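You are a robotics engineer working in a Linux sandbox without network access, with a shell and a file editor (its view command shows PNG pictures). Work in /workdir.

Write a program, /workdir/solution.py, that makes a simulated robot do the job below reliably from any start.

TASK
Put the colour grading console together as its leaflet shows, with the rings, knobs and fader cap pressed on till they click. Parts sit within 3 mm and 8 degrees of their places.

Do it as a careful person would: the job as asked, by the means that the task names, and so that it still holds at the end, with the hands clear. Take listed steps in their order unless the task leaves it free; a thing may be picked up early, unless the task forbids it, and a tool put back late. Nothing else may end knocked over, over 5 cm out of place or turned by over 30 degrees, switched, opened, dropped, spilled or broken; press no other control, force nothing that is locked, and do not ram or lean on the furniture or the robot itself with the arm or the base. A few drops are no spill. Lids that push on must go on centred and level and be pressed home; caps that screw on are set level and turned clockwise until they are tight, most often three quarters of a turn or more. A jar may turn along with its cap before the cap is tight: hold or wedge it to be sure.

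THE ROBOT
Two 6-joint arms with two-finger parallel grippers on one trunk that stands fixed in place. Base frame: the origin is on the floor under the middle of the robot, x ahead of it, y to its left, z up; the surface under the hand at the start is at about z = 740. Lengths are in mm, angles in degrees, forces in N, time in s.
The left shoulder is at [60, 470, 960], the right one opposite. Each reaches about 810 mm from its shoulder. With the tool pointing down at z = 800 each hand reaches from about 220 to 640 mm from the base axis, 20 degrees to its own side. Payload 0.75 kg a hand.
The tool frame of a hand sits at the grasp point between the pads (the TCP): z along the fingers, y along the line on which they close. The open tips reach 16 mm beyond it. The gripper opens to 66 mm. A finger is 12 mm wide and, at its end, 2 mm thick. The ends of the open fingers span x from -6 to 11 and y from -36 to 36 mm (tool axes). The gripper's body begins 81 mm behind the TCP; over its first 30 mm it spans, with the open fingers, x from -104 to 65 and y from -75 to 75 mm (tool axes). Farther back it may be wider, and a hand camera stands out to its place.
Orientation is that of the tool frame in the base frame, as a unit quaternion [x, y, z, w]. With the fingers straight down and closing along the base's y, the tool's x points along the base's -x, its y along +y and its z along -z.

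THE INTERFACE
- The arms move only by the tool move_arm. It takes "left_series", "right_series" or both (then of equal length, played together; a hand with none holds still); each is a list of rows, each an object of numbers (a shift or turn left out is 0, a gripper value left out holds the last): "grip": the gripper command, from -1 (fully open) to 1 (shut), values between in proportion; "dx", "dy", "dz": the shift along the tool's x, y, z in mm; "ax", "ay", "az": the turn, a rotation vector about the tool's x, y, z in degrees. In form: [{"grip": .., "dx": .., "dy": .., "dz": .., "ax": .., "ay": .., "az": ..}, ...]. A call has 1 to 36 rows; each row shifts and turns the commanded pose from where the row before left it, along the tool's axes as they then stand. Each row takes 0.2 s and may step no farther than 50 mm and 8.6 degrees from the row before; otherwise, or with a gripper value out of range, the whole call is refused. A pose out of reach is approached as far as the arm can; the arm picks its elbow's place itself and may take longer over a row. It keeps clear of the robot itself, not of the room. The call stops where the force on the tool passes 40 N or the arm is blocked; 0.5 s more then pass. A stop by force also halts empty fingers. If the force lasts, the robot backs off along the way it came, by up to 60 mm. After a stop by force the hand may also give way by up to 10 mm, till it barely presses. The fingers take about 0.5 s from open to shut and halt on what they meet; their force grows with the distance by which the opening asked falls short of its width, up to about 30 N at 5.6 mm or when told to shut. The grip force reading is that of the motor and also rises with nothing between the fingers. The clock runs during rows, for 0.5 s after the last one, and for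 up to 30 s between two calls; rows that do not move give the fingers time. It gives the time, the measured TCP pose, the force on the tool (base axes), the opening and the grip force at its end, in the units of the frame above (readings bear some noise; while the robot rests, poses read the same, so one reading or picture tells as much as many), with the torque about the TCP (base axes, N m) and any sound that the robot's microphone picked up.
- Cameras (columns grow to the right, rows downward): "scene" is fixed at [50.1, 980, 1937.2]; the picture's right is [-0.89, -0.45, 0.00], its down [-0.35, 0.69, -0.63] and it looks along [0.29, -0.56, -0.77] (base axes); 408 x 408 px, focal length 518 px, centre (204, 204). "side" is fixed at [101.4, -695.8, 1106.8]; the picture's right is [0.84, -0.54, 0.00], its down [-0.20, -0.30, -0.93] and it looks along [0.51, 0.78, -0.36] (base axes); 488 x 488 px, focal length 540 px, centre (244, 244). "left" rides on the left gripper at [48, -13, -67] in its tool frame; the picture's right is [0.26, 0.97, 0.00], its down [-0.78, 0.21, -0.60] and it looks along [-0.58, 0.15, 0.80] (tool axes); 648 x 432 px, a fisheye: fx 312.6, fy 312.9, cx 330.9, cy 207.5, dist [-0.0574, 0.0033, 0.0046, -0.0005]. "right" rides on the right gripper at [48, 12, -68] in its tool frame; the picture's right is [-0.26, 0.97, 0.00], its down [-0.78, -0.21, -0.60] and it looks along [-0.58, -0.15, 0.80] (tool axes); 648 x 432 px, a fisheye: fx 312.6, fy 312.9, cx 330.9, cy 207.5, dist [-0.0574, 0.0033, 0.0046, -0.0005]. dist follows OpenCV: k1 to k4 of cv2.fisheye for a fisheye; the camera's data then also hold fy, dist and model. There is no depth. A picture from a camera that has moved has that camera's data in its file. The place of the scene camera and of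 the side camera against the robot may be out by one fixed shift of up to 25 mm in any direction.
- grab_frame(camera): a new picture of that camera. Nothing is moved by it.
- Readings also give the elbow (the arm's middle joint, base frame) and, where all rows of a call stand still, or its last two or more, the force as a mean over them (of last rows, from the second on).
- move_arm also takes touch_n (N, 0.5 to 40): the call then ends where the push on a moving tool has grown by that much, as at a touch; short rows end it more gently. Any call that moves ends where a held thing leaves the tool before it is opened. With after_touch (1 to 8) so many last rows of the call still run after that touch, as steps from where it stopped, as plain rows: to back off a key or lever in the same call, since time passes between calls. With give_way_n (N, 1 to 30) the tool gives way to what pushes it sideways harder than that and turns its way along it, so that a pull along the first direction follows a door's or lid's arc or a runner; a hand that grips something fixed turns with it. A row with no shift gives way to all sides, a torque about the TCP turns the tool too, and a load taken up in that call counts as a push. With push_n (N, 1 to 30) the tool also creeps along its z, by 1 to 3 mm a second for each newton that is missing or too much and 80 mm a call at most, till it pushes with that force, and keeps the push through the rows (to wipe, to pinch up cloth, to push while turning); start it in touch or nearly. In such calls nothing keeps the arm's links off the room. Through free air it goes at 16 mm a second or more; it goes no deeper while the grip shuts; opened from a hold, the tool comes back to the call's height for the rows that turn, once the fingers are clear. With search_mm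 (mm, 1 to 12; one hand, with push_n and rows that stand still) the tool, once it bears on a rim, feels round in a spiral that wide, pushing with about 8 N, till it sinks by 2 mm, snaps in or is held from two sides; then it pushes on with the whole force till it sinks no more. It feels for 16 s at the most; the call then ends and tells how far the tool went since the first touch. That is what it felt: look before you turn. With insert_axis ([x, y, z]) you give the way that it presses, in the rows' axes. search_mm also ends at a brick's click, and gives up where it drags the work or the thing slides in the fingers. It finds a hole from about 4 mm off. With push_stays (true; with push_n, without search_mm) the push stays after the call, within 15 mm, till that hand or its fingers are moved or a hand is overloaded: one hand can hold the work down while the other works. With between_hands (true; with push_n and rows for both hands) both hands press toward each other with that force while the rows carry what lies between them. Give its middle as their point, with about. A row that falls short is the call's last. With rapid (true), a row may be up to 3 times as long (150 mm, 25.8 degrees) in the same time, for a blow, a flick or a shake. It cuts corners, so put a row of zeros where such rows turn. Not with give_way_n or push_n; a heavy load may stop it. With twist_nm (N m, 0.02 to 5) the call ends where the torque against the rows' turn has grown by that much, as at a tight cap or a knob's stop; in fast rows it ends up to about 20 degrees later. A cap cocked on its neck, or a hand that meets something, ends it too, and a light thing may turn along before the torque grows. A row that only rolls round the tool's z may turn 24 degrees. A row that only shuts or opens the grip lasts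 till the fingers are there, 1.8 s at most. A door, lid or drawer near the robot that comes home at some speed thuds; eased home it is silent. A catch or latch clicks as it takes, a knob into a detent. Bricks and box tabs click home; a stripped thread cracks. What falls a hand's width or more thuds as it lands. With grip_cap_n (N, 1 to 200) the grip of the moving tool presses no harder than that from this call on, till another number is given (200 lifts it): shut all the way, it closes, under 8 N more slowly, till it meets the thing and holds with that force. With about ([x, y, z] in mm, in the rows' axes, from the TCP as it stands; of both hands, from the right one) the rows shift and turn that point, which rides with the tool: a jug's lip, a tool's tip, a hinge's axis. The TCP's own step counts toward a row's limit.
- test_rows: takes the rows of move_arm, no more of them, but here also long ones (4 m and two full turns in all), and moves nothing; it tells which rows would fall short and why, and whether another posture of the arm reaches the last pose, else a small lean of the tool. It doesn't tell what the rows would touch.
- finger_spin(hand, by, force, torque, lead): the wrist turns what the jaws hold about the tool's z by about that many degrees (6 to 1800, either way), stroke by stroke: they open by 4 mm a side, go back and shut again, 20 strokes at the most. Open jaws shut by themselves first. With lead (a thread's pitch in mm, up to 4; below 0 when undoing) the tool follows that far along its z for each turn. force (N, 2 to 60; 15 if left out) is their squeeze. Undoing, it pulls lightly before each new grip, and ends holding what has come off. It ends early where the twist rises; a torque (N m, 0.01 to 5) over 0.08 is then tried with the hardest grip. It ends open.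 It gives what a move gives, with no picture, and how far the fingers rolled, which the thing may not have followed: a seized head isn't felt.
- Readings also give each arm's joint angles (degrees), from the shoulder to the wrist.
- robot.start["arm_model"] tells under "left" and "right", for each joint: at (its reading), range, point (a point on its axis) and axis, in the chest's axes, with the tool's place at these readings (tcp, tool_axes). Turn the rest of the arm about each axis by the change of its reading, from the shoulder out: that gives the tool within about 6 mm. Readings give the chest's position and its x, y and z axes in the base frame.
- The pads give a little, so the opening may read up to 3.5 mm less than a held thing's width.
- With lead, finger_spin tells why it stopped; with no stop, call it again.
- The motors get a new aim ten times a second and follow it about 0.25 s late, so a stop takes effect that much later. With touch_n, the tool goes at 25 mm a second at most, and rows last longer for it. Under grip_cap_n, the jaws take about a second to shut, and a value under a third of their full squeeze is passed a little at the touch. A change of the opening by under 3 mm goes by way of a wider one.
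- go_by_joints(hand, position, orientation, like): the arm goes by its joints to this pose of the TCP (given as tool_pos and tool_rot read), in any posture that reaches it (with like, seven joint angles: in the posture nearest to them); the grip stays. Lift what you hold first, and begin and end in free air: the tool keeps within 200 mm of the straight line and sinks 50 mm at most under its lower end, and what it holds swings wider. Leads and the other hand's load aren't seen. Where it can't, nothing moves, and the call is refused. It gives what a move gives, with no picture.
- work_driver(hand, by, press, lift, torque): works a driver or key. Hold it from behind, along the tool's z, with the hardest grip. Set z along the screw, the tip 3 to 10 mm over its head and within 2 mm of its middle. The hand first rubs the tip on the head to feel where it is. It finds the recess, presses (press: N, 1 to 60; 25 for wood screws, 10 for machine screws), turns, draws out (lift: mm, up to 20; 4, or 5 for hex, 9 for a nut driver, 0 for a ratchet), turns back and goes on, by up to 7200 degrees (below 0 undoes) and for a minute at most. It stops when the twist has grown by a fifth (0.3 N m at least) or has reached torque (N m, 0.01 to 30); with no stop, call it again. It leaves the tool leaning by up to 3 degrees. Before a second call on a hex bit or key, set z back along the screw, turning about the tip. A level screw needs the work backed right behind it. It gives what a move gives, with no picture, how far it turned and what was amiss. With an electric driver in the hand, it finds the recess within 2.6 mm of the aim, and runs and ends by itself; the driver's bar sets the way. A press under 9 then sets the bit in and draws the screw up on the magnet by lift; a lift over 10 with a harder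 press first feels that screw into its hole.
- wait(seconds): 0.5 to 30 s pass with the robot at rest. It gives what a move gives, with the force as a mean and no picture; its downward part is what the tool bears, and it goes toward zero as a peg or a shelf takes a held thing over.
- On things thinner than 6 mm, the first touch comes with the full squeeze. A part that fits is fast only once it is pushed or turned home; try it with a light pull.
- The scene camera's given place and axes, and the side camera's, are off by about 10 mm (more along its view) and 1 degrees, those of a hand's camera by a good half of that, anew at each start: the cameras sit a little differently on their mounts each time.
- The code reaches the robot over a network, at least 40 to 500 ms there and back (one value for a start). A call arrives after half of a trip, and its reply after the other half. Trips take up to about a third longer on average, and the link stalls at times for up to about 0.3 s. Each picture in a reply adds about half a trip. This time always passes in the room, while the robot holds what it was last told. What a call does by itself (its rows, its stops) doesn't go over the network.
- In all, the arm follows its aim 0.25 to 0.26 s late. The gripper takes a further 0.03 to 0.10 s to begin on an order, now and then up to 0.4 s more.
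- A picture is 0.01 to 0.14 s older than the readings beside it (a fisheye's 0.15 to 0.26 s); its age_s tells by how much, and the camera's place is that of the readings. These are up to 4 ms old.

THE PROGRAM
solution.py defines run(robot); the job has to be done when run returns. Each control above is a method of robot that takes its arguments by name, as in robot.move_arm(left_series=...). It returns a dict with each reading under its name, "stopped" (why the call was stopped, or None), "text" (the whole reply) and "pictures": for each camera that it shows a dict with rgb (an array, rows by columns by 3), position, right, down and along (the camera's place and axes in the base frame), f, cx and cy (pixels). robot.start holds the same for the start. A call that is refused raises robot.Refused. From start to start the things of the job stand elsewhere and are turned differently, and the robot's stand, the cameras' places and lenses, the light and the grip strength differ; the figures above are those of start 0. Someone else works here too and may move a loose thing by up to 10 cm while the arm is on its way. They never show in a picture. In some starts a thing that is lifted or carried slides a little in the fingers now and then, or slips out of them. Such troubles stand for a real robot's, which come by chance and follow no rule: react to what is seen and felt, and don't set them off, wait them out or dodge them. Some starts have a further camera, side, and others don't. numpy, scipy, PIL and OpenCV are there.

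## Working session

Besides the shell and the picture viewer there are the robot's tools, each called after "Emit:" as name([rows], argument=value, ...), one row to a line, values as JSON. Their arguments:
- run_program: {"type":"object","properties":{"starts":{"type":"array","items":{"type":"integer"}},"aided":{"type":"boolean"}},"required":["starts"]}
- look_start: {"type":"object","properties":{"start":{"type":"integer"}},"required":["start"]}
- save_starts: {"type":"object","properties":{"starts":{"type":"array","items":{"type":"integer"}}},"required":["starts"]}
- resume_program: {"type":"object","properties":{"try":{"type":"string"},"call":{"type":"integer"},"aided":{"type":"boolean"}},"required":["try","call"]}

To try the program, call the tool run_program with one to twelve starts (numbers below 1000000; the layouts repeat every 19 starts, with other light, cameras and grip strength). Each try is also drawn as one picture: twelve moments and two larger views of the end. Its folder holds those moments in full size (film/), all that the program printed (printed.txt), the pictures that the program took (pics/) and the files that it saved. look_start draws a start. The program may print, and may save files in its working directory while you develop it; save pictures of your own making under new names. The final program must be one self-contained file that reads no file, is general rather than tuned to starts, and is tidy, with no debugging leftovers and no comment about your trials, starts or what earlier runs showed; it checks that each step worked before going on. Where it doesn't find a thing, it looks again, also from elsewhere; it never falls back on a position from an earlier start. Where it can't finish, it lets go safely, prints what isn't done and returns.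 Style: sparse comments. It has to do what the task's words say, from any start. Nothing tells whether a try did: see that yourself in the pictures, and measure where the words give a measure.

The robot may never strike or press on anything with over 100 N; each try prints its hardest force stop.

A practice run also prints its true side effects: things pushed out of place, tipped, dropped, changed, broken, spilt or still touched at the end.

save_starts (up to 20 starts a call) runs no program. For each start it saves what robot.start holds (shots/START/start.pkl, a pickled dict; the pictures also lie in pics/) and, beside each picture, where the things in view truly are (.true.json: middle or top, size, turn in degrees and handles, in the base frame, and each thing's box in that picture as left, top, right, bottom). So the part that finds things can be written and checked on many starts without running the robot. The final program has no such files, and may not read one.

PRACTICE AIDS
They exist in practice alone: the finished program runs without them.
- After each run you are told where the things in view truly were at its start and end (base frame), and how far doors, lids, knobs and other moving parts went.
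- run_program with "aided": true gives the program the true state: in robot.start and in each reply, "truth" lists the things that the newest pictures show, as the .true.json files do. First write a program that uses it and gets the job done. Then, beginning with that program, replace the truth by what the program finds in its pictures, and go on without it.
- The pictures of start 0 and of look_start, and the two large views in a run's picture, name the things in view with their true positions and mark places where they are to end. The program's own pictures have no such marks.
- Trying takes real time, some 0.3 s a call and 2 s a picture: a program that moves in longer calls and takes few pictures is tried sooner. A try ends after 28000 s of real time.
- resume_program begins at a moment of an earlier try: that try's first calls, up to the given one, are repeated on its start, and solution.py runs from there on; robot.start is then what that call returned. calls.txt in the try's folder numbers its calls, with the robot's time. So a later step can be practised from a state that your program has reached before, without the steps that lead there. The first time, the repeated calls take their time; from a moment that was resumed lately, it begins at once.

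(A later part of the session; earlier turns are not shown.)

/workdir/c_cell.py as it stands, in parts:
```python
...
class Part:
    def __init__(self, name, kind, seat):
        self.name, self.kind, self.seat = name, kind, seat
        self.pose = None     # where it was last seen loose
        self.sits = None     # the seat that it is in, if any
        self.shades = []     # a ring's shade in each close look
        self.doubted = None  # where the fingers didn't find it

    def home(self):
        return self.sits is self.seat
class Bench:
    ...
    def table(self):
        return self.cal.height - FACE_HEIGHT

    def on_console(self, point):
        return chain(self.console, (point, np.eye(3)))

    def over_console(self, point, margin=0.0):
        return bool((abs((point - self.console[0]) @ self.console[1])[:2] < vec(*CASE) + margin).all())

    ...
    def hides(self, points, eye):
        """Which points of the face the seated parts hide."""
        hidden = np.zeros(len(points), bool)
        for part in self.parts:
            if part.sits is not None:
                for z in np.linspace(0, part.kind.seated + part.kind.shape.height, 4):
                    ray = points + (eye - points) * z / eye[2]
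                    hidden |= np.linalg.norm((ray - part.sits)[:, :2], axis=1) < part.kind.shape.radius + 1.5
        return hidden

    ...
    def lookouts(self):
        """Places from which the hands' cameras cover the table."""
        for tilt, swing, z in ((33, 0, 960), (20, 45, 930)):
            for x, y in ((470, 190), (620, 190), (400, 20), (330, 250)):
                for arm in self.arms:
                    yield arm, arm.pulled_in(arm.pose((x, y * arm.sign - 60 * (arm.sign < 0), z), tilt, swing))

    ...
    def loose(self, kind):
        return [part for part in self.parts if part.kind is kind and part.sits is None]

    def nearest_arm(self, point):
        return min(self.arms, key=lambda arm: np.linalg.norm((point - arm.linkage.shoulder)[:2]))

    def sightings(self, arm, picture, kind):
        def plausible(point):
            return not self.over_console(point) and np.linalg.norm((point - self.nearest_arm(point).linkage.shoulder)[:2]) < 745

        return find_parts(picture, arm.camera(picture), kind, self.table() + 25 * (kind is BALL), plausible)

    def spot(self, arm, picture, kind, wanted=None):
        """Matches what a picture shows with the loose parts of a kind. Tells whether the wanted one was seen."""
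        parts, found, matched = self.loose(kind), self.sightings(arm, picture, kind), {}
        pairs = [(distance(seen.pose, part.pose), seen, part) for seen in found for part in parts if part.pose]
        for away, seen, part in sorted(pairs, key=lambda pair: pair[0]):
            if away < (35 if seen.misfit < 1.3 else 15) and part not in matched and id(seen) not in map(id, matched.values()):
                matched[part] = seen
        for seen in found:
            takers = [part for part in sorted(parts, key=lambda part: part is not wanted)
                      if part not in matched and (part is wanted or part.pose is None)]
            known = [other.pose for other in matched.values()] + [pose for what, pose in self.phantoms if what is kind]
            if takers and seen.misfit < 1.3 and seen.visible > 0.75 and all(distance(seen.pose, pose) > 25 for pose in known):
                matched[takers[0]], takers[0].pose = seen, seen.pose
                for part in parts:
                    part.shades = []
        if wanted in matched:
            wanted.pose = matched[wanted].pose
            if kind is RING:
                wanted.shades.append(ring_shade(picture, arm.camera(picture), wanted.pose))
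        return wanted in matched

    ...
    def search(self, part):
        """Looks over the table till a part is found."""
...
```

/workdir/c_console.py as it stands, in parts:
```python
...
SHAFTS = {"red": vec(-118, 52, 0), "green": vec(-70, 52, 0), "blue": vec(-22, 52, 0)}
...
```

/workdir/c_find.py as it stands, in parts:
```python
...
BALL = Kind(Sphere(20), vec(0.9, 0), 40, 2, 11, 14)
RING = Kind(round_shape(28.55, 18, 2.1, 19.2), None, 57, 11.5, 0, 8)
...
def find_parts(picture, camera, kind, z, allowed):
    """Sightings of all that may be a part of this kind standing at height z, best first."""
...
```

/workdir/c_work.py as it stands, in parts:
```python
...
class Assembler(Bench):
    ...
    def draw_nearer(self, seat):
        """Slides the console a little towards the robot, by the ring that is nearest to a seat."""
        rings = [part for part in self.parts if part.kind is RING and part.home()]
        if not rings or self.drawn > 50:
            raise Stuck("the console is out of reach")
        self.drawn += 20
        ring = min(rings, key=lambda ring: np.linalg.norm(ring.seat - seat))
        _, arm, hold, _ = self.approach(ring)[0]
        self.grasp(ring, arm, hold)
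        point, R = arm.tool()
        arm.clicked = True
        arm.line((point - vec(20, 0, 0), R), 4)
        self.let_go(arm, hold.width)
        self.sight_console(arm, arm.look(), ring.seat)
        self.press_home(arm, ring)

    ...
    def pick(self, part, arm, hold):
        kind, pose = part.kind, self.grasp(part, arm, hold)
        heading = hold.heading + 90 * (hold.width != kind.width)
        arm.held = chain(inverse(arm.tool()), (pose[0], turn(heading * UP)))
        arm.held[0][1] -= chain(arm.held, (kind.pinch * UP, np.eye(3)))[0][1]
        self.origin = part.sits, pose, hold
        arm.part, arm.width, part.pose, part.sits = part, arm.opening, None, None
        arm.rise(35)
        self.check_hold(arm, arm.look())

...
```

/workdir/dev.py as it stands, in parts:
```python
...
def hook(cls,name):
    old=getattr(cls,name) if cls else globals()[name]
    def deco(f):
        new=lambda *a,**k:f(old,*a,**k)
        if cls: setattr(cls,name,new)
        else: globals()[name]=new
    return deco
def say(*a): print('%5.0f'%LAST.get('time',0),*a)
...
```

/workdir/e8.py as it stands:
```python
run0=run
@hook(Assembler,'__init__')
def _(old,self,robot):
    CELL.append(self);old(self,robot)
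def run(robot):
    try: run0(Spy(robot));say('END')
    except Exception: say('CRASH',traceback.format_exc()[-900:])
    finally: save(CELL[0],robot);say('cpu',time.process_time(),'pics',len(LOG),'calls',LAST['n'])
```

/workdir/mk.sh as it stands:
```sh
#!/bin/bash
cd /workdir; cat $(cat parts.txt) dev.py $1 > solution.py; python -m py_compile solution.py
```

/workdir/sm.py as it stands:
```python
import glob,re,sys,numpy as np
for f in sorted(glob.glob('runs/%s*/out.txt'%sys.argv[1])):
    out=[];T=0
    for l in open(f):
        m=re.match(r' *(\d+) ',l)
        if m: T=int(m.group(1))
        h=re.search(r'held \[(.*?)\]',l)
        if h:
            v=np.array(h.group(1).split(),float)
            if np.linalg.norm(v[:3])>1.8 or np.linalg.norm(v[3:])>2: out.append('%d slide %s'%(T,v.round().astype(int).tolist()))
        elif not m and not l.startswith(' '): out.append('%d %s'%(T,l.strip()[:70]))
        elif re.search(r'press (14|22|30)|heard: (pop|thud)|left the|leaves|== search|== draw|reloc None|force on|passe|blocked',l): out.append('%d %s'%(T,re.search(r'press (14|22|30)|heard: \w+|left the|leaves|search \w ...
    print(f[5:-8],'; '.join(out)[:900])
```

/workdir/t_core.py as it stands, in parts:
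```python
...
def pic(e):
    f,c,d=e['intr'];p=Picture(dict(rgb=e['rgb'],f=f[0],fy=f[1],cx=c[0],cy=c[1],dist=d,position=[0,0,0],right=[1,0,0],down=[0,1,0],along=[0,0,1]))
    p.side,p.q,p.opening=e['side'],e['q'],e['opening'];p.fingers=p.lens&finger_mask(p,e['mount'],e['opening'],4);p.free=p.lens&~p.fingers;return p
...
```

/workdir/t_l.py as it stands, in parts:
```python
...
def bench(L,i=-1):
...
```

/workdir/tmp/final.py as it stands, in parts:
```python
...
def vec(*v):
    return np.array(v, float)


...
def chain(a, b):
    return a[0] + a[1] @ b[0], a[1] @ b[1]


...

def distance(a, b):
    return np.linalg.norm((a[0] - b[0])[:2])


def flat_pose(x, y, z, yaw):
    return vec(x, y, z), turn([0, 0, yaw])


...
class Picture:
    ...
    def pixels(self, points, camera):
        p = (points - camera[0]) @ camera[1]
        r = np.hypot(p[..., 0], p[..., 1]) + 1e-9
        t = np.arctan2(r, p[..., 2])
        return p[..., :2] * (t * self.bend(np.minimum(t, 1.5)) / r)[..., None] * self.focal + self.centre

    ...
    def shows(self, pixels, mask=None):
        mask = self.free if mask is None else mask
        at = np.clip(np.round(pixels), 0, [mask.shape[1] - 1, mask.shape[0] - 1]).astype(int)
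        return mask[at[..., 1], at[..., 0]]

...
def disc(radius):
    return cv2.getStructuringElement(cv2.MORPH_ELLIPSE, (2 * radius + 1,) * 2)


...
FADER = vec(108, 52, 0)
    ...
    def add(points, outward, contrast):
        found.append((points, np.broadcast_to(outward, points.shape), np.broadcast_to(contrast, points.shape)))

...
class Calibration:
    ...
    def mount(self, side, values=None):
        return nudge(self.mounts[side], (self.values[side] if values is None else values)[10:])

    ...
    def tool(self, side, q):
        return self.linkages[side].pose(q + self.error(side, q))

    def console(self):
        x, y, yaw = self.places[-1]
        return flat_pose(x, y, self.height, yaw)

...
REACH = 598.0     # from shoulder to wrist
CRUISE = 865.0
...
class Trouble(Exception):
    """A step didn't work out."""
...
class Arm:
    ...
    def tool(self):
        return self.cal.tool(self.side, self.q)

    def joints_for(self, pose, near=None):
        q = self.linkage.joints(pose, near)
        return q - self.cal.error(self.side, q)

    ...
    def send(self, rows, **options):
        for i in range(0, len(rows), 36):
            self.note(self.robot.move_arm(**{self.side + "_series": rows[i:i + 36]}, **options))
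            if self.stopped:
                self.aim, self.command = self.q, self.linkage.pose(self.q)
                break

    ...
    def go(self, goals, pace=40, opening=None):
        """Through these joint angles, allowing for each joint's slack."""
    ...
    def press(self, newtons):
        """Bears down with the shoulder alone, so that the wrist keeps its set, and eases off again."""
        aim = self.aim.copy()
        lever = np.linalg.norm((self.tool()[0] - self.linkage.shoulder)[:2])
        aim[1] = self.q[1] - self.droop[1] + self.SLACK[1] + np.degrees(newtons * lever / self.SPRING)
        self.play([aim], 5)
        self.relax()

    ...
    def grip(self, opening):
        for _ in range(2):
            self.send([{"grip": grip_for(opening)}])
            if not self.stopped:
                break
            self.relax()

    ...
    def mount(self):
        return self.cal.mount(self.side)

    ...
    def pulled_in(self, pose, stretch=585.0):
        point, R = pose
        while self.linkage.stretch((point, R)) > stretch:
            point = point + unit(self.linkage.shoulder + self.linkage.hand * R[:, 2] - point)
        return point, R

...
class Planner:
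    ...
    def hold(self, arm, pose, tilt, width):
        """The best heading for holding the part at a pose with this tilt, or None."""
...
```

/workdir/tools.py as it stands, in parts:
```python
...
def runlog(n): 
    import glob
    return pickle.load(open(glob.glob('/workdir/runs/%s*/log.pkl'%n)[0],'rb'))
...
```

Emit:
run_program(starts=[200,201,202,203], aided=true)

```text
start 200: the program crashed; ended at 11 s after 6 calls; force stops 0; side effects: none; picture: runs/017_start200/film.png
truly, at the start (base frame, mm): grading console case middle [504.0, -103.0, 763.0], turned -96.0 degrees; trackball middle [485.0, 121.0, 765.0], turned -93.0 degrees; trackball middle [555.0, 117.0, 765.0], turned -93.0 degrees; trackball middle [625.0, 113.0, 765.0], turned -93.0 degrees; black trackball ring middle [657.0, -262.0, 749.0], turned 61.0 degrees; grey trackball ring middle [352.0, -240.0, 749.0], turned 86.0 degrees; white trackball ring middle [486.0, -305.0, 749.0], turned 90.0 degrees; red trim knob middle [400.0, 143.0, 749.0], turned 54.0 degrees; green trim knob middle [583.0, 199.0, 749.0], turned 84.0 degrees; blue trim knob middle [501.0, 222.0, 749.0], turned 53.0 degrees; yellow fader cap middle [674.0, 196.0, 749.0], turned 6.0 degrees; brass thumb nut middle [440.0, -475.0, 747.0], turned 90.0 degrees; brass thumb nut middle [500.0, -475.0, 747.0], turned 90.0 degrees; red film gate middle [575.0, -468.0, 760.0], turned -5.0 degrees; white guide roller middle [433.0, -540.0, 752.0], turned -90.0 degrees
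truly, at the end (base frame, mm): grading console case middle [504.0, -103.0, 763.0], turned -96.0 degrees; trackball middle [485.0, 121.0, 765.0], turned -93.0 degrees; trackball middle [555.0, 117.0, 765.0], turned -93.0 degrees; trackball middle [625.0, 113.0, 765.0], turned -93.0 degrees; black trackball ring middle [657.0, -262.0, 749.0], turned 61.0 degrees; grey trackball ring middle [352.0, -240.0, 749.0], turned 86.0 degrees; white trackball ring middle [486.0, -305.0, 749.0], turned 90.0 degrees; red trim knob middle [400.0, 143.0, 749.0], turned 54.0 degrees; green trim knob middle [583.0, 199.0, 749.0], turned 84.0 degrees; blue trim knob middle [501.0, 222.0, 749.0], turned 53.0 degrees; yellow fader cap middle [674.0, 196.0, 749.0], turned 6.0 degrees; ball rest middle [555.0, 117.0, 744.0], turned -93.0 degrees; grading console leaflet middle [831.0, -200.0, 873.0], turned -85.0 degrees; red film gate middle [575.0, -468.0, 760.0], turned -5.0 degrees; brass thumb nut middle [500.0, -475.0, 747.0], turned 90.0 degrees; brass thumb nut middle [440.0, -475.0, 747.0], turned 90.0 degrees
Traceback (most recent call last):
  File "solution.py", line 1613, in run
    job.assemble()
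    ~~~~~~~~~~~~^^
  File "solution.py", line 1589, in assemble
    self.calibrate(arm)
    ~~~~~~~~~~~~~~^^^^^
  File "solution.py", line 1627, in <lambda>
    new=lambda *a,**k:f(old,*a,**k)
                      ~^^^^^^^^^^^^
  File "solution.py", line 1660, in _
    try: return old(self,*a,**k)
                ~~~^^^^^^^^^^^^^
  File "solution.py", line 1105, in calibrate
    views = sum(learn(picture) for picture in self.find_mount(self.use(arm))[::-1])
                                              ~~~~~~~~~~~~~~~^^^^^^^^^^^^^^^
  File "solution.py", line 1084, in find_mount
    pictures.append(self.view_console(arm, x - aside, y + aside, z, tilt, swing))
                    ~~~~~~~~~~~~~~~~~^^^^^^^^^^^^^^^^^^^^^^^^^^^^^^^^^^^^^^^^^^^
  File "solution.py", line 1077, in view_console
    return arm.look()
           ~~~~~~~~^^
  File "solution.py", line 1627, in <lambda>
    new=lambda *a,**k:f(old,*a,**k)
                      ~^^^^^^^^^^^^
  File "solution.py", line 1651, in _
    p=old(self);c=CELL[0]
                  ~~~~^^^
IndexError: list index out of range

start 201: the program crashed; ended at 12 s after 6 calls; force stops 0; side effects: none; picture: runs/017_start201/film.png
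truly, at the start (base frame, mm): grading console case middle [477.0, -95.0, 763.0], turned -79.0 degrees; trackball middle [477.0, 123.0, 765.0], turned -89.0 degrees; trackball middle [547.0, 124.0, 765.0], turned -89.0 degrees; trackball middle [617.0, 126.0, 765.0], turned -89.0 degrees; black trackball ring middle [651.0, -289.0, 749.0], turned 92.0 degrees; grey trackball ring middle [419.0, -325.0, 749.0], turned 92.0 degrees; white trackball ring middle [565.0, -333.0, 749.0], turned 74.0 degrees; red trim knob middle [488.0, 204.0, 749.0], turned 104.0 degrees; green trim knob middle [541.0, 187.0, 749.0], turned 104.0 degrees; blue trim knob middle [549.0, 238.0, 749.0], turned 57.0 degrees; yellow fader cap middle [688.0, 210.0, 749.0], turned -5.0 degrees; brass thumb nut middle [440.0, -475.0, 747.0], turned 90.0 degrees; brass thumb nut middle [500.0, -475.0, 747.0], turned 90.0 degrees; red film gate middle [575.0, -468.0, 760.0], turned -5.0 degrees; white guide roller middle [433.0, -540.0, 752.0], turned -90.0 degrees
truly, at the end (base frame, mm): grading console case middle [477.0, -95.0, 763.0], turned -79.0 degrees; trackball middle [477.0, 123.0, 765.0], turned -89.0 degrees; trackball middle [547.0, 124.0, 765.0], turned -89.0 degrees; trackball middle [617.0, 126.0, 765.0], turned -89.0 degrees; black trackball ring middle [651.0, -289.0, 749.0], turned 92.0 degrees; grey trackball ring middle [419.0, -325.0, 749.0], turned 92.0 degrees; white trackball ring middle [565.0, -333.0, 749.0], turned 74.0 degrees; red trim knob middle [488.0, 204.0, 749.0], turned 104.0 degrees; green trim knob middle [541.0, 187.0, 749.0], turned 104.0 degrees; blue trim knob middle [549.0, 238.0, 749.0], turned 57.0 degrees; yellow fader cap middle [688.0,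 210.0, 749.0], turned -5.0 degrees; ball rest middle [547.0, 124.0, 744.0], turned -89.0 degrees; grading console leaflet middle [832.0, -121.0, 873.0], turned -85.0 degrees; red film gate middle [575.0, -468.0, 760.0], turned -5.0 degrees; brass thumb nut middle [500.0, -475.0, 747.0], turned 90.0 degrees; brass thumb nut middle [440.0, -475.0, 747.0], turned 90.0 degrees
Traceback (most recent call last):
  File "solution.py", line 1613, in run
    job.assemble()
    ~~~~~~~~~~~~^^
  File "solution.py", line 1589, in assemble
    self.calibrate(arm)
    ~~~~~~~~~~~~~~^^^^^
  File "solution.py", line 1627, in <lambda>
    new=lambda *a,**k:f(old,*a,**k)
                      ~^^^^^^^^^^^^
  File "solution.py", line 1660, in _
    try: return old(self,*a,**k)
                ~~~^^^^^^^^^^^^^
  File "solution.py", line 1105, in calibrate
    views = sum(learn(picture) for picture in self.find_mount(self.use(arm))[::-1])
                                              ~~~~~~~~~~~~~~~^^^^^^^^^^^^^^^
  File "solution.py", line 1084, in find_mount
    pictures.append(self.view_console(arm, x - aside, y + aside, z, tilt, swing))
                    ~~~~~~~~~~~~~~~~~^^^^^^^^^^^^^^^^^^^^^^^^^^^^^^^^^^^^^^^^^^^
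  File "solution.py", line 1077, in view_console
    return arm.look()
           ~~~~~~~~^^
  File "solution.py", line 1627, in <lambda>
    new=lambda *a,**k:f(old,*a,**k)
                      ~^^^^^^^^^^^^
  File "solution.py", line 1651, in _
    p=old(self);c=CELL[0]
                  ~~~~^^^
IndexError: list index out of range

start 202: the program crashed; ended at 11 s after 6 calls; force stops 0; side effects: none; picture: runs/017_start202/film.png
truly, at the start (base frame, mm): grading console case middle [488.0, -106.0, 763.0], turned -94.0 degrees; trackball middle [530.0, 129.0, 765.0], turned -99.0 degrees; trackball middle [600.0, 118.0, 765.0], turned -99.0 degrees; trackball middle [669.0, 107.0, 765.0], turned -99.0 degrees; black trackball ring middle [676.0, -240.0, 749.0], turned 96.0 degrees; grey trackball ring middle [326.0, -256.0, 749.0], turned 85.0 degrees; white trackball ring middle [585.0, -327.0, 749.0], turned 110.0 degrees; red trim knob middle [439.0, 228.0, 749.0], turned 72.0 degrees; green trim knob middle [540.0, 236.0, 749.0], turned 112.0 degrees; blue trim knob middle [413.0, 95.0, 749.0], turned 67.0 degrees; yellow fader cap middle [620.0, 225.0, 749.0], turned -30.0 degrees
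truly, at the end (base frame, mm): grading console case middle [488.0, -106.0, 763.0], turned -94.0 degrees; trackball middle [530.0, 129.0, 765.0], turned -99.0 degrees; trackball middle [600.0, 118.0, 765.0], turned -99.0 degrees; trackball middle [669.0, 107.0, 765.0], turned -99.0 degrees; black trackball ring middle [676.0, -240.0, 749.0], turned 96.0 degrees; grey trackball ring middle [326.0, -256.0, 749.0], turned 85.0 degrees; white trackball ring middle [585.0, -327.0, 749.0], turned 110.0 degrees; red trim knob middle [439.0, 228.0, 749.0], turned 72.0 degrees; green trim knob middle [540.0, 236.0, 749.0], turned 112.0 degrees; blue trim knob middle [413.0, 95.0, 749.0], turned 67.0 degrees; yellow fader cap middle [620.0, 225.0, 749.0], turned -30.0 degrees; ball rest middle [600.0, 118.0, 744.0], turned -99.0 degrees; grading console leaflet middle [842.0, -19.0, 873.0], turned -93.0 degrees; red film gate middle [575.0, -468.0, 760.0], turned -5.0 degrees; brass thumb nut middle [500.0, -475.0, 747.0], turned 90.0 degrees; brass thumb nut middle [440.0, -475.0, 747.0], turned 90.0 degrees
Traceback (most recent call last):
  File "solution.py", line 1613, in run
    job.assemble()
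    ~~~~~~~~~~~~^^
  File "solution.py", line 1589, in assemble
    self.calibrate(arm)
    ~~~~~~~~~~~~~~^^^^^
  File "solution.py", line 1627, in <lambda>
    new=lambda *a,**k:f(old,*a,**k)
                      ~^^^^^^^^^^^^
  File "solution.py", line 1660, in _
    try: return old(self,*a,**k)
                ~~~^^^^^^^^^^^^^
  File "solution.py", line 1105, in calibrate
    views = sum(learn(picture) for picture in self.find_mount(self.use(arm))[::-1])
                                              ~~~~~~~~~~~~~~~^^^^^^^^^^^^^^^
  File "solution.py", line 1084, in find_mount
    pictures.append(self.view_console(arm, x - aside, y + aside, z, tilt, swing))
                    ~~~~~~~~~~~~~~~~~^^^^^^^^^^^^^^^^^^^^^^^^^^^^^^^^^^^^^^^^^^^
  File "solution.py", line 1077, in view_console
    return arm.look()
           ~~~~~~~~^^
  File "solution.py", line 1627, in <lambda>
    new=lambda *a,**k:f(old,*a,**k)
                      ~^^^^^^^^^^^^
  File "solution.py", line 1651, in _
    p=old(self);c=CELL[0]
                  ~~~~^^^
IndexError: list index out of range

start 203: the program crashed; ended at 12 s after 6 calls; force stops 0; side effects: none; picture: runs/017_start203/film.png
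truly, at the start (base frame, mm): grading console case middle [537.0, -87.0, 763.0], turned -77.0 degrees; trackball middle [391.0, 128.0, 765.0], turned -89.0 degrees; trackball middle [461.0, 130.0, 765.0], turned -89.0 degrees; trackball middle [531.0, 131.0, 765.0], turned -89.0 degrees; black trackball ring middle [613.0, -307.0, 749.0], turned 73.0 degrees; grey trackball ring middle [320.0, -198.0, 749.0], turned 74.0 degrees; white trackball ring middle [447.0, -331.0, 749.0], turned 124.0 degrees; red trim knob middle [488.0, 190.0, 749.0], turned 105.0 degrees; green trim knob middle [620.0, 181.0, 749.0], turned 81.0 degrees; blue trim knob middle [374.0, 61.0, 749.0], turned 51.0 degrees; yellow fader cap middle [633.0, 138.0, 749.0], turned 14.0 degrees; ball rest middle [461.0, 130.0, 744.0], turned -89.0 degrees; brass thumb nut middle [440.0, -475.0, 747.0], turned 90.0 degrees; brass thumb nut middle [500.0, -475.0, 747.0], turned 90.0 degrees; red film gate middle [575.0, -468.0, 760.0], turned -5.0 degrees; white guide roller middle [433.0, -540.0, 752.0], turned -90.0 degrees
truly, at the end (base frame, mm): grading console case middle [537.0, -87.0, 763.0], turned -77.0 degrees; trackball middle [391.0, 128.0, 765.0], turned -89.0 degrees; trackball middle [461.0, 130.0, 765.0], turned -89.0 degrees; trackball middle [531.0, 131.0, 765.0], turned -89.0 degrees; black trackball ring middle [613.0, -307.0, 749.0], turned 73.0 degrees; grey trackball ring middle [320.0, -198.0, 749.0], turned 74.0 degrees; white trackball ring middle [447.0, -331.0, 749.0], turned 124.0 degrees; red trim knob middle [488.0, 190.0, 749.0], turned 105.0 degrees; green trim knob middle [620.0, 181.0, 749.0], turned 81.0 degrees; blue trim knob middle [374.0, 61.0, 749.0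], turned 51.0 degrees; yellow fader cap middle [633.0, 138.0, 749.0], turned 14.0 degrees; ball rest middle [461.0, 130.0, 744.0], turned -89.0 degrees; grading console leaflet middle [811.0, -146.0, 873.0], turned -100.0 degrees; red film gate middle [575.0, -468.0, 760.0], turned -5.0 degrees; brass thumb nut middle [500.0, -475.0, 747.0], turned 90.0 degrees; brass thumb nut middle [440.0, -475.0, 747.0], turned 90.0 degrees
Traceback (most recent call last):
  File "solution.py", line 1613, in run
    job.assemble()
    ~~~~~~~~~~~~^^
  File "solution.py", line 1589, in assemble
    self.calibrate(arm)
    ~~~~~~~~~~~~~~^^^^^
  File "solution.py", line 1627, in <lambda>
    new=lambda *a,**k:f(old,*a,**k)
                      ~^^^^^^^^^^^^
  File "solution.py", line 1660, in _
    try: return old(self,*a,**k)
                ~~~^^^^^^^^^^^^^
  File "solution.py", line 1105, in calibrate
    views = sum(learn(picture) for picture in self.find_mount(self.use(arm))[::-1])
                                              ~~~~~~~~~~~~~~~^^^^^^^^^^^^^^^
  File "solution.py", line 1084, in find_mount
    pictures.append(self.view_console(arm, x - aside, y + aside, z, tilt, swing))
                    ~~~~~~~~~~~~~~~~~^^^^^^^^^^^^^^^^^^^^^^^^^^^^^^^^^^^^^^^^^^^
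  File "solution.py", line 1077, in view_console
    return arm.look()
           ~~~~~~~~^^
  File "solution.py", line 1627, in <lambda>
    new=lambda *a,**k:f(old,*a,**k)
                      ~^^^^^^^^^^^^
  File "solution.py", line 1651, in _
    p=old(self);c=CELL[0]
                  ~~~~^^^
IndexError: list index out of range
```

```bash
cd /workdir && ./mk.sh "e8.py e9.py" && tail -c 300 solution.py
```

```text
at*(1,1,0)+740*UP,220))
            job.parts[job.parts.index(part)].pose=flat_pose(-500,0,0,0);part.kind=Kind(Sphere(1),vec(1,0),1,1,1,1)
        except (Trouble,Stuck) as e:
            say('trouble',part.name,e)
            for arm in job.arms: job.recover(arm)
    job.stand_back()
run0=drop_run
```

Emit:
run_program(starts=[200,201,202,203], aided=true)

```text
start 200: the program ran to its end; ended at 512 s after 326 calls; force stops 0; side effects: none; picture: runs/018_start200/film.png
truly, at the start (base frame, mm): grading console case middle [504.0, -103.0, 763.0], turned -96.0 degrees; trackball middle [485.0, 121.0, 765.0], turned -93.0 degrees; trackball middle [555.0, 117.0, 765.0], turned -93.0 degrees; trackball middle [625.0, 113.0, 765.0], turned -93.0 degrees; black trackball ring middle [657.0, -262.0, 749.0], turned 61.0 degrees; grey trackball ring middle [352.0, -240.0, 749.0], turned 86.0 degrees; white trackball ring middle [486.0, -305.0, 749.0], turned 90.0 degrees; red trim knob middle [400.0, 143.0, 749.0], turned 54.0 degrees; green trim knob middle [583.0, 199.0, 749.0], turned 84.0 degrees; blue trim knob middle [501.0, 222.0, 749.0], turned 53.0 degrees; yellow fader cap middle [674.0, 196.0, 749.0], turned 6.0 degrees; brass thumb nut middle [440.0, -475.0, 747.0], turned 90.0 degrees; brass thumb nut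 middle [500.0, -475.0, 747.0], turned 90.0 degrees; red film gate middle [575.0, -468.0, 760.0], turned -5.0 degrees; white guide roller middle [433.0, -540.0, 752.0], turned -90.0 degrees
truly, at the end (base frame, mm): grading console case middle [504.0, -103.0, 763.0], turned -96.0 degrees; trackball middle [474.0, -101.0, 783.0], turned -101.0 degrees; trackball middle [719.0, -234.0, 760.0], turned -150.0 degrees; trackball middle [548.0, -142.0, 792.0], turned -164.0 degrees; black trackball ring middle [656.0, -263.0, 749.0], turned 58.0 degrees; grey trackball ring middle [394.0, -212.0, 768.0], turned 85.0 degrees; white trackball ring middle [485.0, -310.0, 749.0], turned 90.0 degrees; red trim knob middle [444.0, 80.0, 749.0], turned -96.0 degrees; green trim knob middle [587.0, 184.0, 749.0], turned 50.0 degrees; blue trim knob middle [484.0, 191.0, 751.0], turned 69.0 degrees; yellow fader cap middle [554.0, 208.0, 748.0], turned -2.0 degrees; white guide roller middle [433.0, -540.0, 752.0], turned -90.0 degrees; brass thumb nut middle [440.0, -475.0, 747.0], turned 90.0 degrees; white guide roller middle [491.0, -540.0, 752.0], turned -90.0 degrees; brass thumb nut middle [500.0, -475.0, 747.0], turned 90.0 degrees; steel sprocket middle [556.0, -540.0, 752.0], turned -65.0 degrees

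start 201: the program ran to its end; ended at 530 s after 321 calls; force stops 0; side effects: gp ball on the floor; picture: runs/018_start201/film.png
truly, at the start (base frame, mm): grading console case middle [477.0, -95.0, 763.0], turned -79.0 degrees; trackball middle [477.0, 123.0, 765.0], turned -89.0 degrees; trackball middle [547.0, 124.0, 765.0], turned -89.0 degrees; trackball middle [617.0, 126.0, 765.0], turned -89.0 degrees; black trackball ring middle [651.0, -289.0, 749.0], turned 92.0 degrees; grey trackball ring middle [419.0, -325.0, 749.0], turned 92.0 degrees; white trackball ring middle [565.0, -333.0, 749.0], turned 74.0 degrees; red trim knob middle [488.0, 204.0, 749.0], turned 104.0 degrees; green trim knob middle [541.0, 187.0, 749.0], turned 104.0 degrees; blue trim knob middle [549.0, 238.0, 749.0], turned 57.0 degrees; yellow fader cap middle [688.0, 210.0, 749.0], turned -5.0 degrees; brass thumb nut middle [440.0, -475.0, 747.0], turned 90.0 degrees; brass thumb nut middle [500.0, -475.0, 747.0], turned 90.0 degrees; red film gate middle [575.0, -468.0, 760.0], turned -5.0 degrees; white guide roller middle [433.0, -540.0, 752.0], turned -90.0 degrees
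truly, at the end (base frame, mm): grading console case middle [477.0, -95.0, 763.0], turned -79.0 degrees; trackball middle [190.0, 276.0, 760.0], turned -1.0 degrees; trackball middle [1267.0, 967.0, 20.0], turned 3.0 degrees; trackball middle [618.0, 127.0, 765.0], turned -90.0 degrees; black trackball ring middle [483.0, -46.0, 781.0], turned 125.0 degrees; grey trackball ring middle [451.0, -121.0, 784.0], turned 111.0 degrees; white trackball ring middle [533.0, -297.0, 749.0], turned -56.0 degrees; red trim knob middle [494.0, 187.0, 749.0], turned 107.0 degrees; green trim knob middle [556.0, 188.0, 749.0], turned 103.0 degrees; blue trim knob middle [618.0, 240.0, 749.0], turned 45.0 degrees; yellow fader cap middle [690.0, 32.0, 748.0], turned 24.0 degrees; brass thumb nut middle [440.0, -475.0, 747.0], turned 90.0 degrees; white guide roller middle [433.0, -540.0, 752.0], turned -90.0 degrees; white guide roller middle [491.0, -540.0, 752.0], turned -90.0 degrees; brass thumb nut middle [500.0, -475.0, 747.0], turned 90.0 degrees; steel sprocket middle [556.0, -540.0, 752.0], turned -65.0 degrees

start 202: the program ran to its end; ended at 428 s after 311 calls; force stops 0; side effects: none; picture: runs/018_start202/film.png
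truly, at the start (base frame, mm): grading console case middle [488.0, -106.0, 763.0], turned -94.0 degrees; trackball middle [530.0, 129.0, 765.0], turned -99.0 degrees; trackball middle [600.0, 118.0, 765.0], turned -99.0 degrees; trackball middle [669.0, 107.0, 765.0], turned -99.0 degrees; black trackball ring middle [676.0, -240.0, 749.0], turned 96.0 degrees; grey trackball ring middle [326.0, -256.0, 749.0], turned 85.0 degrees; white trackball ring middle [585.0, -327.0, 749.0], turned 110.0 degrees; red trim knob middle [439.0, 228.0, 749.0], turned 72.0 degrees; green trim knob middle [540.0, 236.0, 749.0], turned 112.0 degrees; blue trim knob middle [413.0, 95.0, 749.0], turned 67.0 degrees; yellow fader cap middle [620.0, 225.0, 749.0], turned -30.0 degrees
truly, at the end (base frame, mm): grading console case middle [488.0, -106.0, 763.0], turned -94.0 degrees; trackball middle [479.0, 66.0, 760.0], turned 22.0 degrees; trackball middle [536.0, -10.0, 792.0], turned -111.0 degrees; trackball middle [664.0, 110.0, 765.0], turned -99.0 degrees; black trackball ring middle [608.0, -131.0, 749.0], turned 107.0 degrees; grey trackball ring middle [324.0, -255.0, 749.0], turned 85.0 degrees; white trackball ring middle [504.0, -237.0, 782.0], turned 123.0 degrees; red trim knob middle [435.0, 231.0, 749.0], turned 71.0 degrees; green trim knob middle [535.0, 237.0, 749.0], turned 113.0 degrees; blue trim knob middle [408.0, 93.0, 749.0], turned 67.0 degrees; yellow fader cap middle [534.0, 119.0, 759.0], turned -62.0 degrees; white guide roller middle [433.0, -540.0, 752.0], turned -90.0 degrees; brass thumb nut middle [440.0, -475.0, 747.0], turned 90.0 degrees; white guide roller middle [491.0, -540.0, 752.0], turned -90.0 degrees; brass thumb nut middle [500.0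, -475.0, 747.0], turned 90.0 degrees; steel sprocket middle [556.0, -540.0, 752.0], turned -65.0 degrees

start 203: the program ran to its end; ended at 520 s after 323 calls; force stops 0; side effects: none; picture: runs/018_start203/film.png
truly, at the start (base frame, mm): grading console case middle [537.0, -87.0, 763.0], turned -77.0 degrees; trackball middle [391.0, 128.0, 765.0], turned -89.0 degrees; trackball middle [461.0, 130.0, 765.0], turned -89.0 degrees; trackball middle [531.0, 131.0, 765.0], turned -89.0 degrees; black trackball ring middle [613.0, -307.0, 749.0], turned 73.0 degrees; grey trackball ring middle [320.0, -198.0, 749.0], turned 74.0 degrees; white trackball ring middle [447.0, -331.0, 749.0], turned 124.0 degrees; red trim knob middle [488.0, 190.0, 749.0], turned 105.0 degrees; green trim knob middle [620.0, 181.0, 749.0], turned 81.0 degrees; blue trim knob middle [374.0, 61.0, 749.0], turned 51.0 degrees; yellow fader cap middle [633.0, 138.0, 749.0], turned 14.0 degrees; ball rest middle [461.0, 130.0, 744.0], turned -89.0 degrees; brass thumb nut middle [440.0, -475.0, 747.0], turned 90.0 degrees; brass thumb nut middle [500.0, -475.0, 747.0], turned 90.0 degrees; red film gate middle [575.0, -468.0, 760.0], turned -5.0 degrees; white guide roller middle [433.0, -540.0, 752.0], turned -90.0 degrees
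truly, at the end (base frame, mm): grading console case middle [537.0, -87.0, 763.0], turned -77.0 degrees; trackball middle [391.0, 127.0, 765.0], turned -90.0 degrees; trackball middle [461.0, 129.0, 765.0], turned -87.0 degrees; trackball middle [189.0, -35.0, 760.0], turned -60.0 degrees; black trackball ring middle [568.0, -122.0, 781.0], turned 92.0 degrees; grey trackball ring middle [320.0, -184.0, 749.0], turned 74.0 degrees; white trackball ring middle [446.0, -332.0, 749.0], turned 124.0 degrees; red trim knob middle [487.0, 192.0, 749.0], turned 105.0 degrees; green trim knob middle [622.0, 158.0, 749.0], turned 80.0 degrees; blue trim knob middle [524.0, -9.0, 781.0], turned 37.0 degrees; yellow fader cap middle [633.0, 139.0, 749.0], turned 14.0 degrees; white guide roller middle [433.0, -540.0, 752.0], turned -90.0 degrees; brass thumb nut middle [440.0, -475.0, 747.0], turned 90.0 degrees; white guide roller middle [491.0, -540.0, 752.0], turned -90.0 degrees; brass thumb nut middle [500.0, -475.0, 747.0], turned 90.0 degrees; steel sprocket middle [556.0, -540.0, 752.0], turned -65.0 degrees
```

```bash
cd /workdir; grep -h -m1 DROP runs/018_start200/out.txt | cut -c1-700; python - <<'E'
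import glob,re,numpy as np
for f in sorted(glob.glob('/workdir/runs/018*/out.txt')):
    for l in open(f):
        if 'trouble' in l or 'CRASH' in l: print(l.strip()[:100])
        if 'DROP' in l:
            at=np.array(re.search(r'\[(.*?)\]',l).group(1).split(),float);T=eval(l[l.index(' [{'):]) if ' [{' in l else []
            T=sorted(T,key=lambda t:np.linalg.norm(np.array(t['centre'][:2])-at[:2]))
            print(f[-11:-8],l[11:l.index('[')],at.round(),'con' if 'con True' in l else '',[(np.round(t['centre']).tolist(),t.get('size')) for t in T][:1 if 'ball' not in l[:30] else 3].__repr__().replace('.0','')[:130])
E
```

```text
  147 DROP right trackball t 0.88 [488.6  11.4 858.1] con True [{'centre': [474.0, -101.0, 783.0], 'size': [40.0, 40.0, 40.0], 'yaw': -106.0, 'tilt': 36, 'foot_top_z': [750.0, 816.0]}, {'centre': [553.0, 118.0, 765.0], 'size': [40.0, 40.0, 40.0], 'yaw': -93.0, 'tilt': 1, 'foot_top_z': [745.0, 785.0]}, {'centre': [623.0, 114.0, 765.0], 'size': [40.0, 40.0, 40.0], 'yaw': -93.0, 'tilt': 1, 'foot_top_z': [745.0, 785.0]}]
200 right trackball t 0.88  [489.  11. 858.] con [([474, -101, 783], [40, 40, 40]), ([553, 118, 765], [40, 40, 40]), ([623, 114, 765], [40, 40, 40])]
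200 middle trackball t 0.76  [515. -50. 850.] con [([474, -101, 783], [40, 40, 40]), ([548, -142, 792], [40, 40, 40]), ([552, 118, 765], [40, 40, 40])]
200 left trackball t 0.02  [552. 121. 856.]  [([474, -101, 783], [40, 40, 40]), ([548, -142, 792], [40, 40, 40]), ([719, -234, 760], [40, 40, 40])]
200 black ring t 0.00  [ 662. -257.  768.]  [([656, -263, 749], [57, 57, 18])]
200 grey ring t 0.20  [ 388. -212.  851.]  [([394, -212, 768], [57, 57, 18])]
200 white ring t 0.00  [ 490. -302.  773.]  [([485, -310, 749], [57, 57, 18])]
200 red knob t 0.28  [456.  91. 855.]  [([444, 80, 749], [22, 22, 19])]
200 green knob t 0.00  [586. 201. 769.]  [([587, 184, 749], [22, 22, 19])]
200 blue knob t 0.00  [502. 225. 772.]  [([484, 191, 751], [22, 22, 19])]
200 fader cap t 0.17  [624. 143. 838.]  [([554, 208, 748], [34, 16, 19])]
201 right trackball t 0.50  [460.  49. 860.]  [([461, 54, 792], [40, 40, 40]), ([547, 124, 765], [40, 40, 40]), ([617, 126, 765], [40, 40, 40])]
201 middle trackball t 0.38  [522.  29. 859.] con [([461, 54, 792], [40, 40, 40]), ([617, 126, 765], [40, 40, 40]), ([1267, 967, 20], [40, 40, 40])]
201 left trackball t 0.00  [613. 119. 788.]  [([618, 127, 765], [40, 40, 40]), ([461, 54, 792], [40, 40, 40]), ([1267, 967, 20], [40, 40, 40])]
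201 black ring t 0.81  [481. -54. 844.] con [([483, -46, 781], [57, 57, 18])]
201 grey ring t 0.92  [ 446. -128.  845.] con [([451, -121, 784], [57, 57, 18])]
201 white ring t 0.60  [ 506. -253.  846.]  [([533, -297, 749], [57, 57, 18])]
201 red knob t 0.10  [495. 181. 846.]  [([494, 187, 749], [22, 22, 19])]
201 green knob t 0.00  [540. 180. 772.]  [([556, 188, 749], [22, 22, 19])]
201 blue knob t 0.00  [618. 232. 768.]  [([618, 240, 749], [22, 22, 19])]
201 fader cap t 0.49  [493.  32. 847.] con [([690, 32, 748], [34, 16, 19])]
202 right trackball t 0.21  [520.  99. 860.]  [([479, 66, 760], [40, 40, 40]), ([598, 119, 765], [40, 40, 40]), ([667, 108, 765], [40, 40, 40])]
202 middle trackball t 0.55  [538.  -8. 863.] con [([536, -10, 792], [40, 40, 40]), ([479, 66, 760], [40, 40, 40]), ([665, 108, 765], [40, 40, 40])]
202 left trackball t 0.00  [666. 115. 791.]  [([664, 110, 765], [40, 40, 40]), ([536, -10, 792], [40, 40, 40]), ([479, 66, 760], [40, 40, 40])]
202 black ring t 0.39  [ 611. -128.  846.]  [([608, -131, 749], [57, 57, 18])]
202 grey ring t 0.00  [ 328. -255.  779.]  [([324, -255, 749], [57, 57, 18])]
202 white ring t 0.66  [ 510. -233.  845.] con [([504, -237, 782], [57, 57, 18])]
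202 red knob t 0.00  [436. 229. 775.]  [([435, 231, 749], [22, 22, 19])]
202 green knob t 0.00  [536. 240. 771.]  [([535, 237, 749], [22, 22, 19])]
202 blue knob t 0.00  [409.  95. 770.]  [([408, 93, 749], [22, 22, 19])]
202 fader cap t 0.35  [538. 120. 842.]  [([534, 119, 759], [34, 16, 19])]
203 right trackball t 0.00  [452. 136. 788.]  [([461, 129, 765], [40, 40, 40]), ([391, 127, 765], [40, 40, 40]), ([531, 130, 765], [40, 40, 40])]
203 middle trackball t 0.00  [382. 128. 785.]  [([391, 127, 765], [40, 40, 40]), ([460, 128, 765], [40, 40, 40]), ([531, 130, 765], [40, 40, 40])]
203 left trackball t 0.68  [498.  46. 857.] con [([461, 129, 765], [40, 40, 40]), ([391, 127, 765], [40, 40, 40]), ([189, -35, 760], [40, 40, 40])]
203 black ring t 0.58  [ 565. -116.  842.] con [([568, -122, 781], [57, 57, 18])]
203 grey ring t 0.00  [ 316. -197.  775.]  [([320, -184, 749], [57, 57, 18])]
203 white ring t 0.00  [ 444. -327.  774.]  [([446, -332, 749], [57, 57, 18])]
203 red knob t 0.00  [479. 198. 770.]  [([487, 192, 749], [22, 22, 19])]
203 green knob t 0.12  [610. 167. 847.]  [([618, 157, 749], [22, 22, 19])]
203 blue knob t 0.70  [519.  -3. 847.] con [([524, -9, 781], [22, 22, 19])]
203 fader cap t 0.00  [626. 147. 763.]  [([633, 139, 749], [34, 16, 19])]
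```

```bash
cd /workdir && python - <<'E'
import glob,re,numpy as np
for f in sorted(glob.glob('/workdir/runs/018*/out.txt')):
    o=[]
    for l in open(f):
        if 'DROP' in l and 'ball' not in l[:30]:
            at=np.array(re.search(r'\[(.*?)\]',l).group(1).split(),float);T=eval(l[l.index(' [{'):]) if ' [{' in l else []
            t=T[0];o.append('%s h%d z%d tilt %s'%(l[11:l.index(' t ')],at[2]-740,t['centre'][2],t.get('tilt')))
    print('; '.join(o))
E
```

```text
black ring h28 z749 tilt 0; grey ring h110 z768 tilt 54; white ring h32 z749 tilt 0; red knob h115 z749 tilt 180; green knob h28 z749 tilt 0; blue knob h31 z751 tilt 88; fader cap h97 z748 tilt 90
black ring h104 z781 tilt 0; grey ring h105 z784 tilt 5; white ring h106 z749 tilt 180; red knob h106 z749 tilt 0; green knob h31 z749 tilt 0; blue knob h28 z749 tilt 0; fader cap h107 z748 tilt 90
black ring h106 z749 tilt 0; grey ring h39 z749 tilt 0; white ring h104 z782 tilt 2; red knob h35 z749 tilt 0; green knob h31 z749 tilt 0; blue knob h29 z749 tilt 0; fader cap h102 z759 tilt 16
black ring h102 z781 tilt 0; grey ring h35 z749 tilt 0; white ring h34 z749 tilt 0; red knob h29 z749 tilt 0; green knob h107 z749 tilt 0; blue knob h106 z781 tilt 0; fader cap h22 z749 tilt 0
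```

```bash
cd /workdir && python - <<'E'
def rep(a,b):
    global s
    assert s.count(a)==1,a
    s=s.replace(a,b)
s=open('c_cell.py').read()
rep("        self.doubted = None  # where the fingers didn't find it\n","        self.doubted = None  # where the fingers didn't find it\n        self.handled = False\n")
rep(s[s.index("    def sightings("):s.index("    def spot(")],'''    def sightings(self, arm, picture, kind):
        """What looks like a part on the table, and on the console too if one may have fallen there."""
        def on_table(point):
            return not self.over_console(point) and np.linalg.norm((point - self.nearest_arm(point).linkage.shoulder)[:2]) < 745

        def on_face(point):
            taken = [*SHAFTS.values(), *(part.sits for part in self.parts if part.sits is not None)]
            return self.over_console(point, 5) and all(distance(self.on_console(seat), [point]) > 18 for seat in taken)

        camera, lift = arm.camera(picture), 22 * (kind is BALL)
        found = find_parts(picture, camera, kind, self.table() + lift, on_table)
        if any(part.handled and (part.pose is None or self.over_console(part.pose[0], 5)) for part in self.loose(kind)):
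            found += find_parts(picture, camera, kind, self.console[0][2] + lift, on_face)
        return sorted(found, key=lambda seen: seen.misfit)

''')
rep('''                for part in parts:
                    part.shades = []
''','''                for part in parts:
                    part.shades = part.shades if part.handled else []
''')
rep("            if kind is RING:\n                wanted.shades.append","            if kind is RING and not wanted.handled:\n                wanted.shades.append")
open('c_cell.py','w').write(s)
s=open('c_work.py').read()
rep("        arm.part, arm.width, part.pose, part.sits = part, arm.opening, None, None\n","        arm.part, arm.width = part, arm.opening\n        part.pose, part.sits, part.handled = None, None, True\n")
open('c_work.py','w').write(s)
E
cat > t_a.py <<'E'
from t_l import *
# coverage of the lookouts
L=runlog('016_start133');B=bench(L);e=L['log'][-1]
xs,ys=np.arange(100,800,10.),np.arange(-600,600,10.);X,Y=np.meshgrid(xs,ys,indexing='ij');cov=np.zeros(X.shape)
for arm,pose in B.lookouts():
    P=pic(dict(e,opening=66,mount=arm.mount()));cam=chain(pose,arm.mount());free=cv2.erode(P.free.astype(np.uint8),disc(18))>0
    at=P.pixels(np.stack([X,Y,X*0+750],-1),cam);cov+=P.shows(at,free)&(np.hypot(X-cam[0][0],Y-cam[0][1])<1.3*(cam[0][2]-750))
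for i in range(len(xs)-1,-1,-3): print('%3d'%xs[i],''.join('.123456789'[min(9,int(c))] for c in cov[i,::-2]))
p=B.parts[0];p.sits=None
for x in range(760,100,-40):
    print('%3d'%x,''.join('#' if any(Planner(B,p).hold(a,flat_pose(x,y,760,0),t,40) for a in B.arms for t in (8,20,32,44,50)) else '.' for y in range(580,-600,-20)))
E
python t_a.py
```

```text
790 ................1111221.................12221111111.........
760 ...................122211............1112221111.............
730 .............11111..12211111.111111111122231..11111.........
700 .....11.......111112123212222222222222133321111111111.......
670 .....1111111....11222233323333422333333333221111111.....11..
640 .....111111111112243334332233442333333334443322211111111111.
610 .....122111112332333334442234444334233444433322112221111111.
580 .....12222223333433333445222245442433334443334322222222111..
550 .....22223333445443355543323355545343344434344443222222222..
520 .....23333333345556566655443554454533334445545555443222222..
490 ....1333333333445555655455545454366543454466645553333222211.
460 ...1134443333444445566445566565566466554556665534433333211..
430 ..11122444543555556677677755667777556855566654444323333211.1
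400 ..1113333334466666667777675557778766777757665544443112222211
370 ..1222333333356666677676677777887667776767666775443333222211
340 ..1111333334334556777666677778777677766677776555643333322111
310 ..1122232333333355566455556555556665555566655655433333332111
280 ..2222222223333335554543344544445654433445555533333331211111
250 112222222222233334554443333345455463233443555333332222222111
220 ...222222111111222433443331355445542234443453222122222222211
190 ...1.1111111111122224444212244444522244444442211111112222222
160 .......1111111111121444322113444421122444432111111111111211.
130 .........1111111.11112322112234432122223311111111111111.....
100 ..........11111..1111111221122322212222121111.111111........
760 ###############.............................###############
720 #####################.................#####################
680 #########################............######################
640 ############################......#########################
600 ############################......#########################
560 ##########################..#.#.###########################
520 ##########################.################################
480 ##########################.###############.################
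440 ###########################################################
400 ################################......#####################
360 ###########################################################
320 ###########################################################
280 ###########################################################
240 ###########################################################
200 ###########################################################
160 ###########################################################
120 ###########################################################
```

```bash
cd /workdir && python - <<'E'
import re
def rep(a,b,n=1):
    global s
    assert s.count(a)==n,(a,s.count(a))
    s=s.replace(a,b)
s=open('c_geom.py').read()
rep('''def distance(a, b):
    return np.linalg.norm((a[0] - b[0])[:2])
''','''def apart(p, q):
    """How far points are from one another, seen from above."""
    return np.linalg.norm((p - q)[..., :2], axis=-1)


def distance(a, b):
    return apart(a[0], b[0])
''')
open('c_geom.py','w').write(s)
s=open('c_cell.py').read()
rep("all(distance(self.on_console(seat), [point]) > 18 for seat in taken)","all(apart(self.on_console(seat)[0], point) > 18 for seat in taken)")
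rep("np.linalg.norm((point - self.nearest_arm(point).linkage.shoulder)[:2]) < 745","apart(point, self.nearest_arm(point).linkage.shoulder) < 745")
rep("np.linalg.norm((point - arm.linkage.shoulder)[:2])","apart(point, arm.linkage.shoulder)")
rep("np.linalg.norm((ray - part.sits)[:, :2], axis=1)","apart(ray, part.sits)")
open('c_cell.py','w').write(s)
s=open('c_arm.py').read()
rep("np.linalg.norm((self.tool()[0] - self.linkage.shoulder)[:2])","apart(self.tool()[0], self.linkage.shoulder)")
open('c_arm.py','w').write(s)
s=open('c_work.py').read()
rep("np.linalg.norm(ring.seat - seat)","apart(ring.seat, seat)")
open('c_work.py','w').write(s)
E
cat > e10.py <<'E'
# drops in the real flow; forced draw of the console
import random
RNG=random.Random();DROPPED=set()
@hook(Arm,'travel')
def _(old,self,pose,opening=None):
    p=self.part
    if p and p.name not in DROPPED and 'recover' not in STACK and len(DROPPED)<4 and RNG.random()<(.12 if p.kind is BALL else .4):
        DROPPED.add(p.name);now=self.tool();t=RNG.random()
        a=self.joints_for(self.pulled_in((vec(*now[0][:2],CRUISE),now[1]),REACH-3),self.q);b=self.joints_for(self.pulled_in((vec(*pose[0][:2],CRUISE),pose[1]),REACH-3))
        self.go([a,a+(b-a)*t]);self.send([{'grip':-1}]);self.grip(0)
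        say('DROP',p.name,self.tool()[0]);raise Trouble('dropped')
    old(self,pose,opening)
@hook(Assembler,'install')
def _(old,self,part):
    if part.name=='red knob' and not self.drawn: self.draw_nearer(RNG.choice([*SHAFTS.values(),FADER]))
    old(self,part)
E
./mk.sh "e8.py e10.py"; cat $(cat parts.txt) > tmp/final.py; python chk.py tmp/final.py; sed -i 's/|== draw|/|== draw|DROP|/; s/|draw|reloc None/|draw|DROP.*|reloc None/' sm.py
```

```text
undefined {}
unused ['run'] []
attrs? []
long []
```

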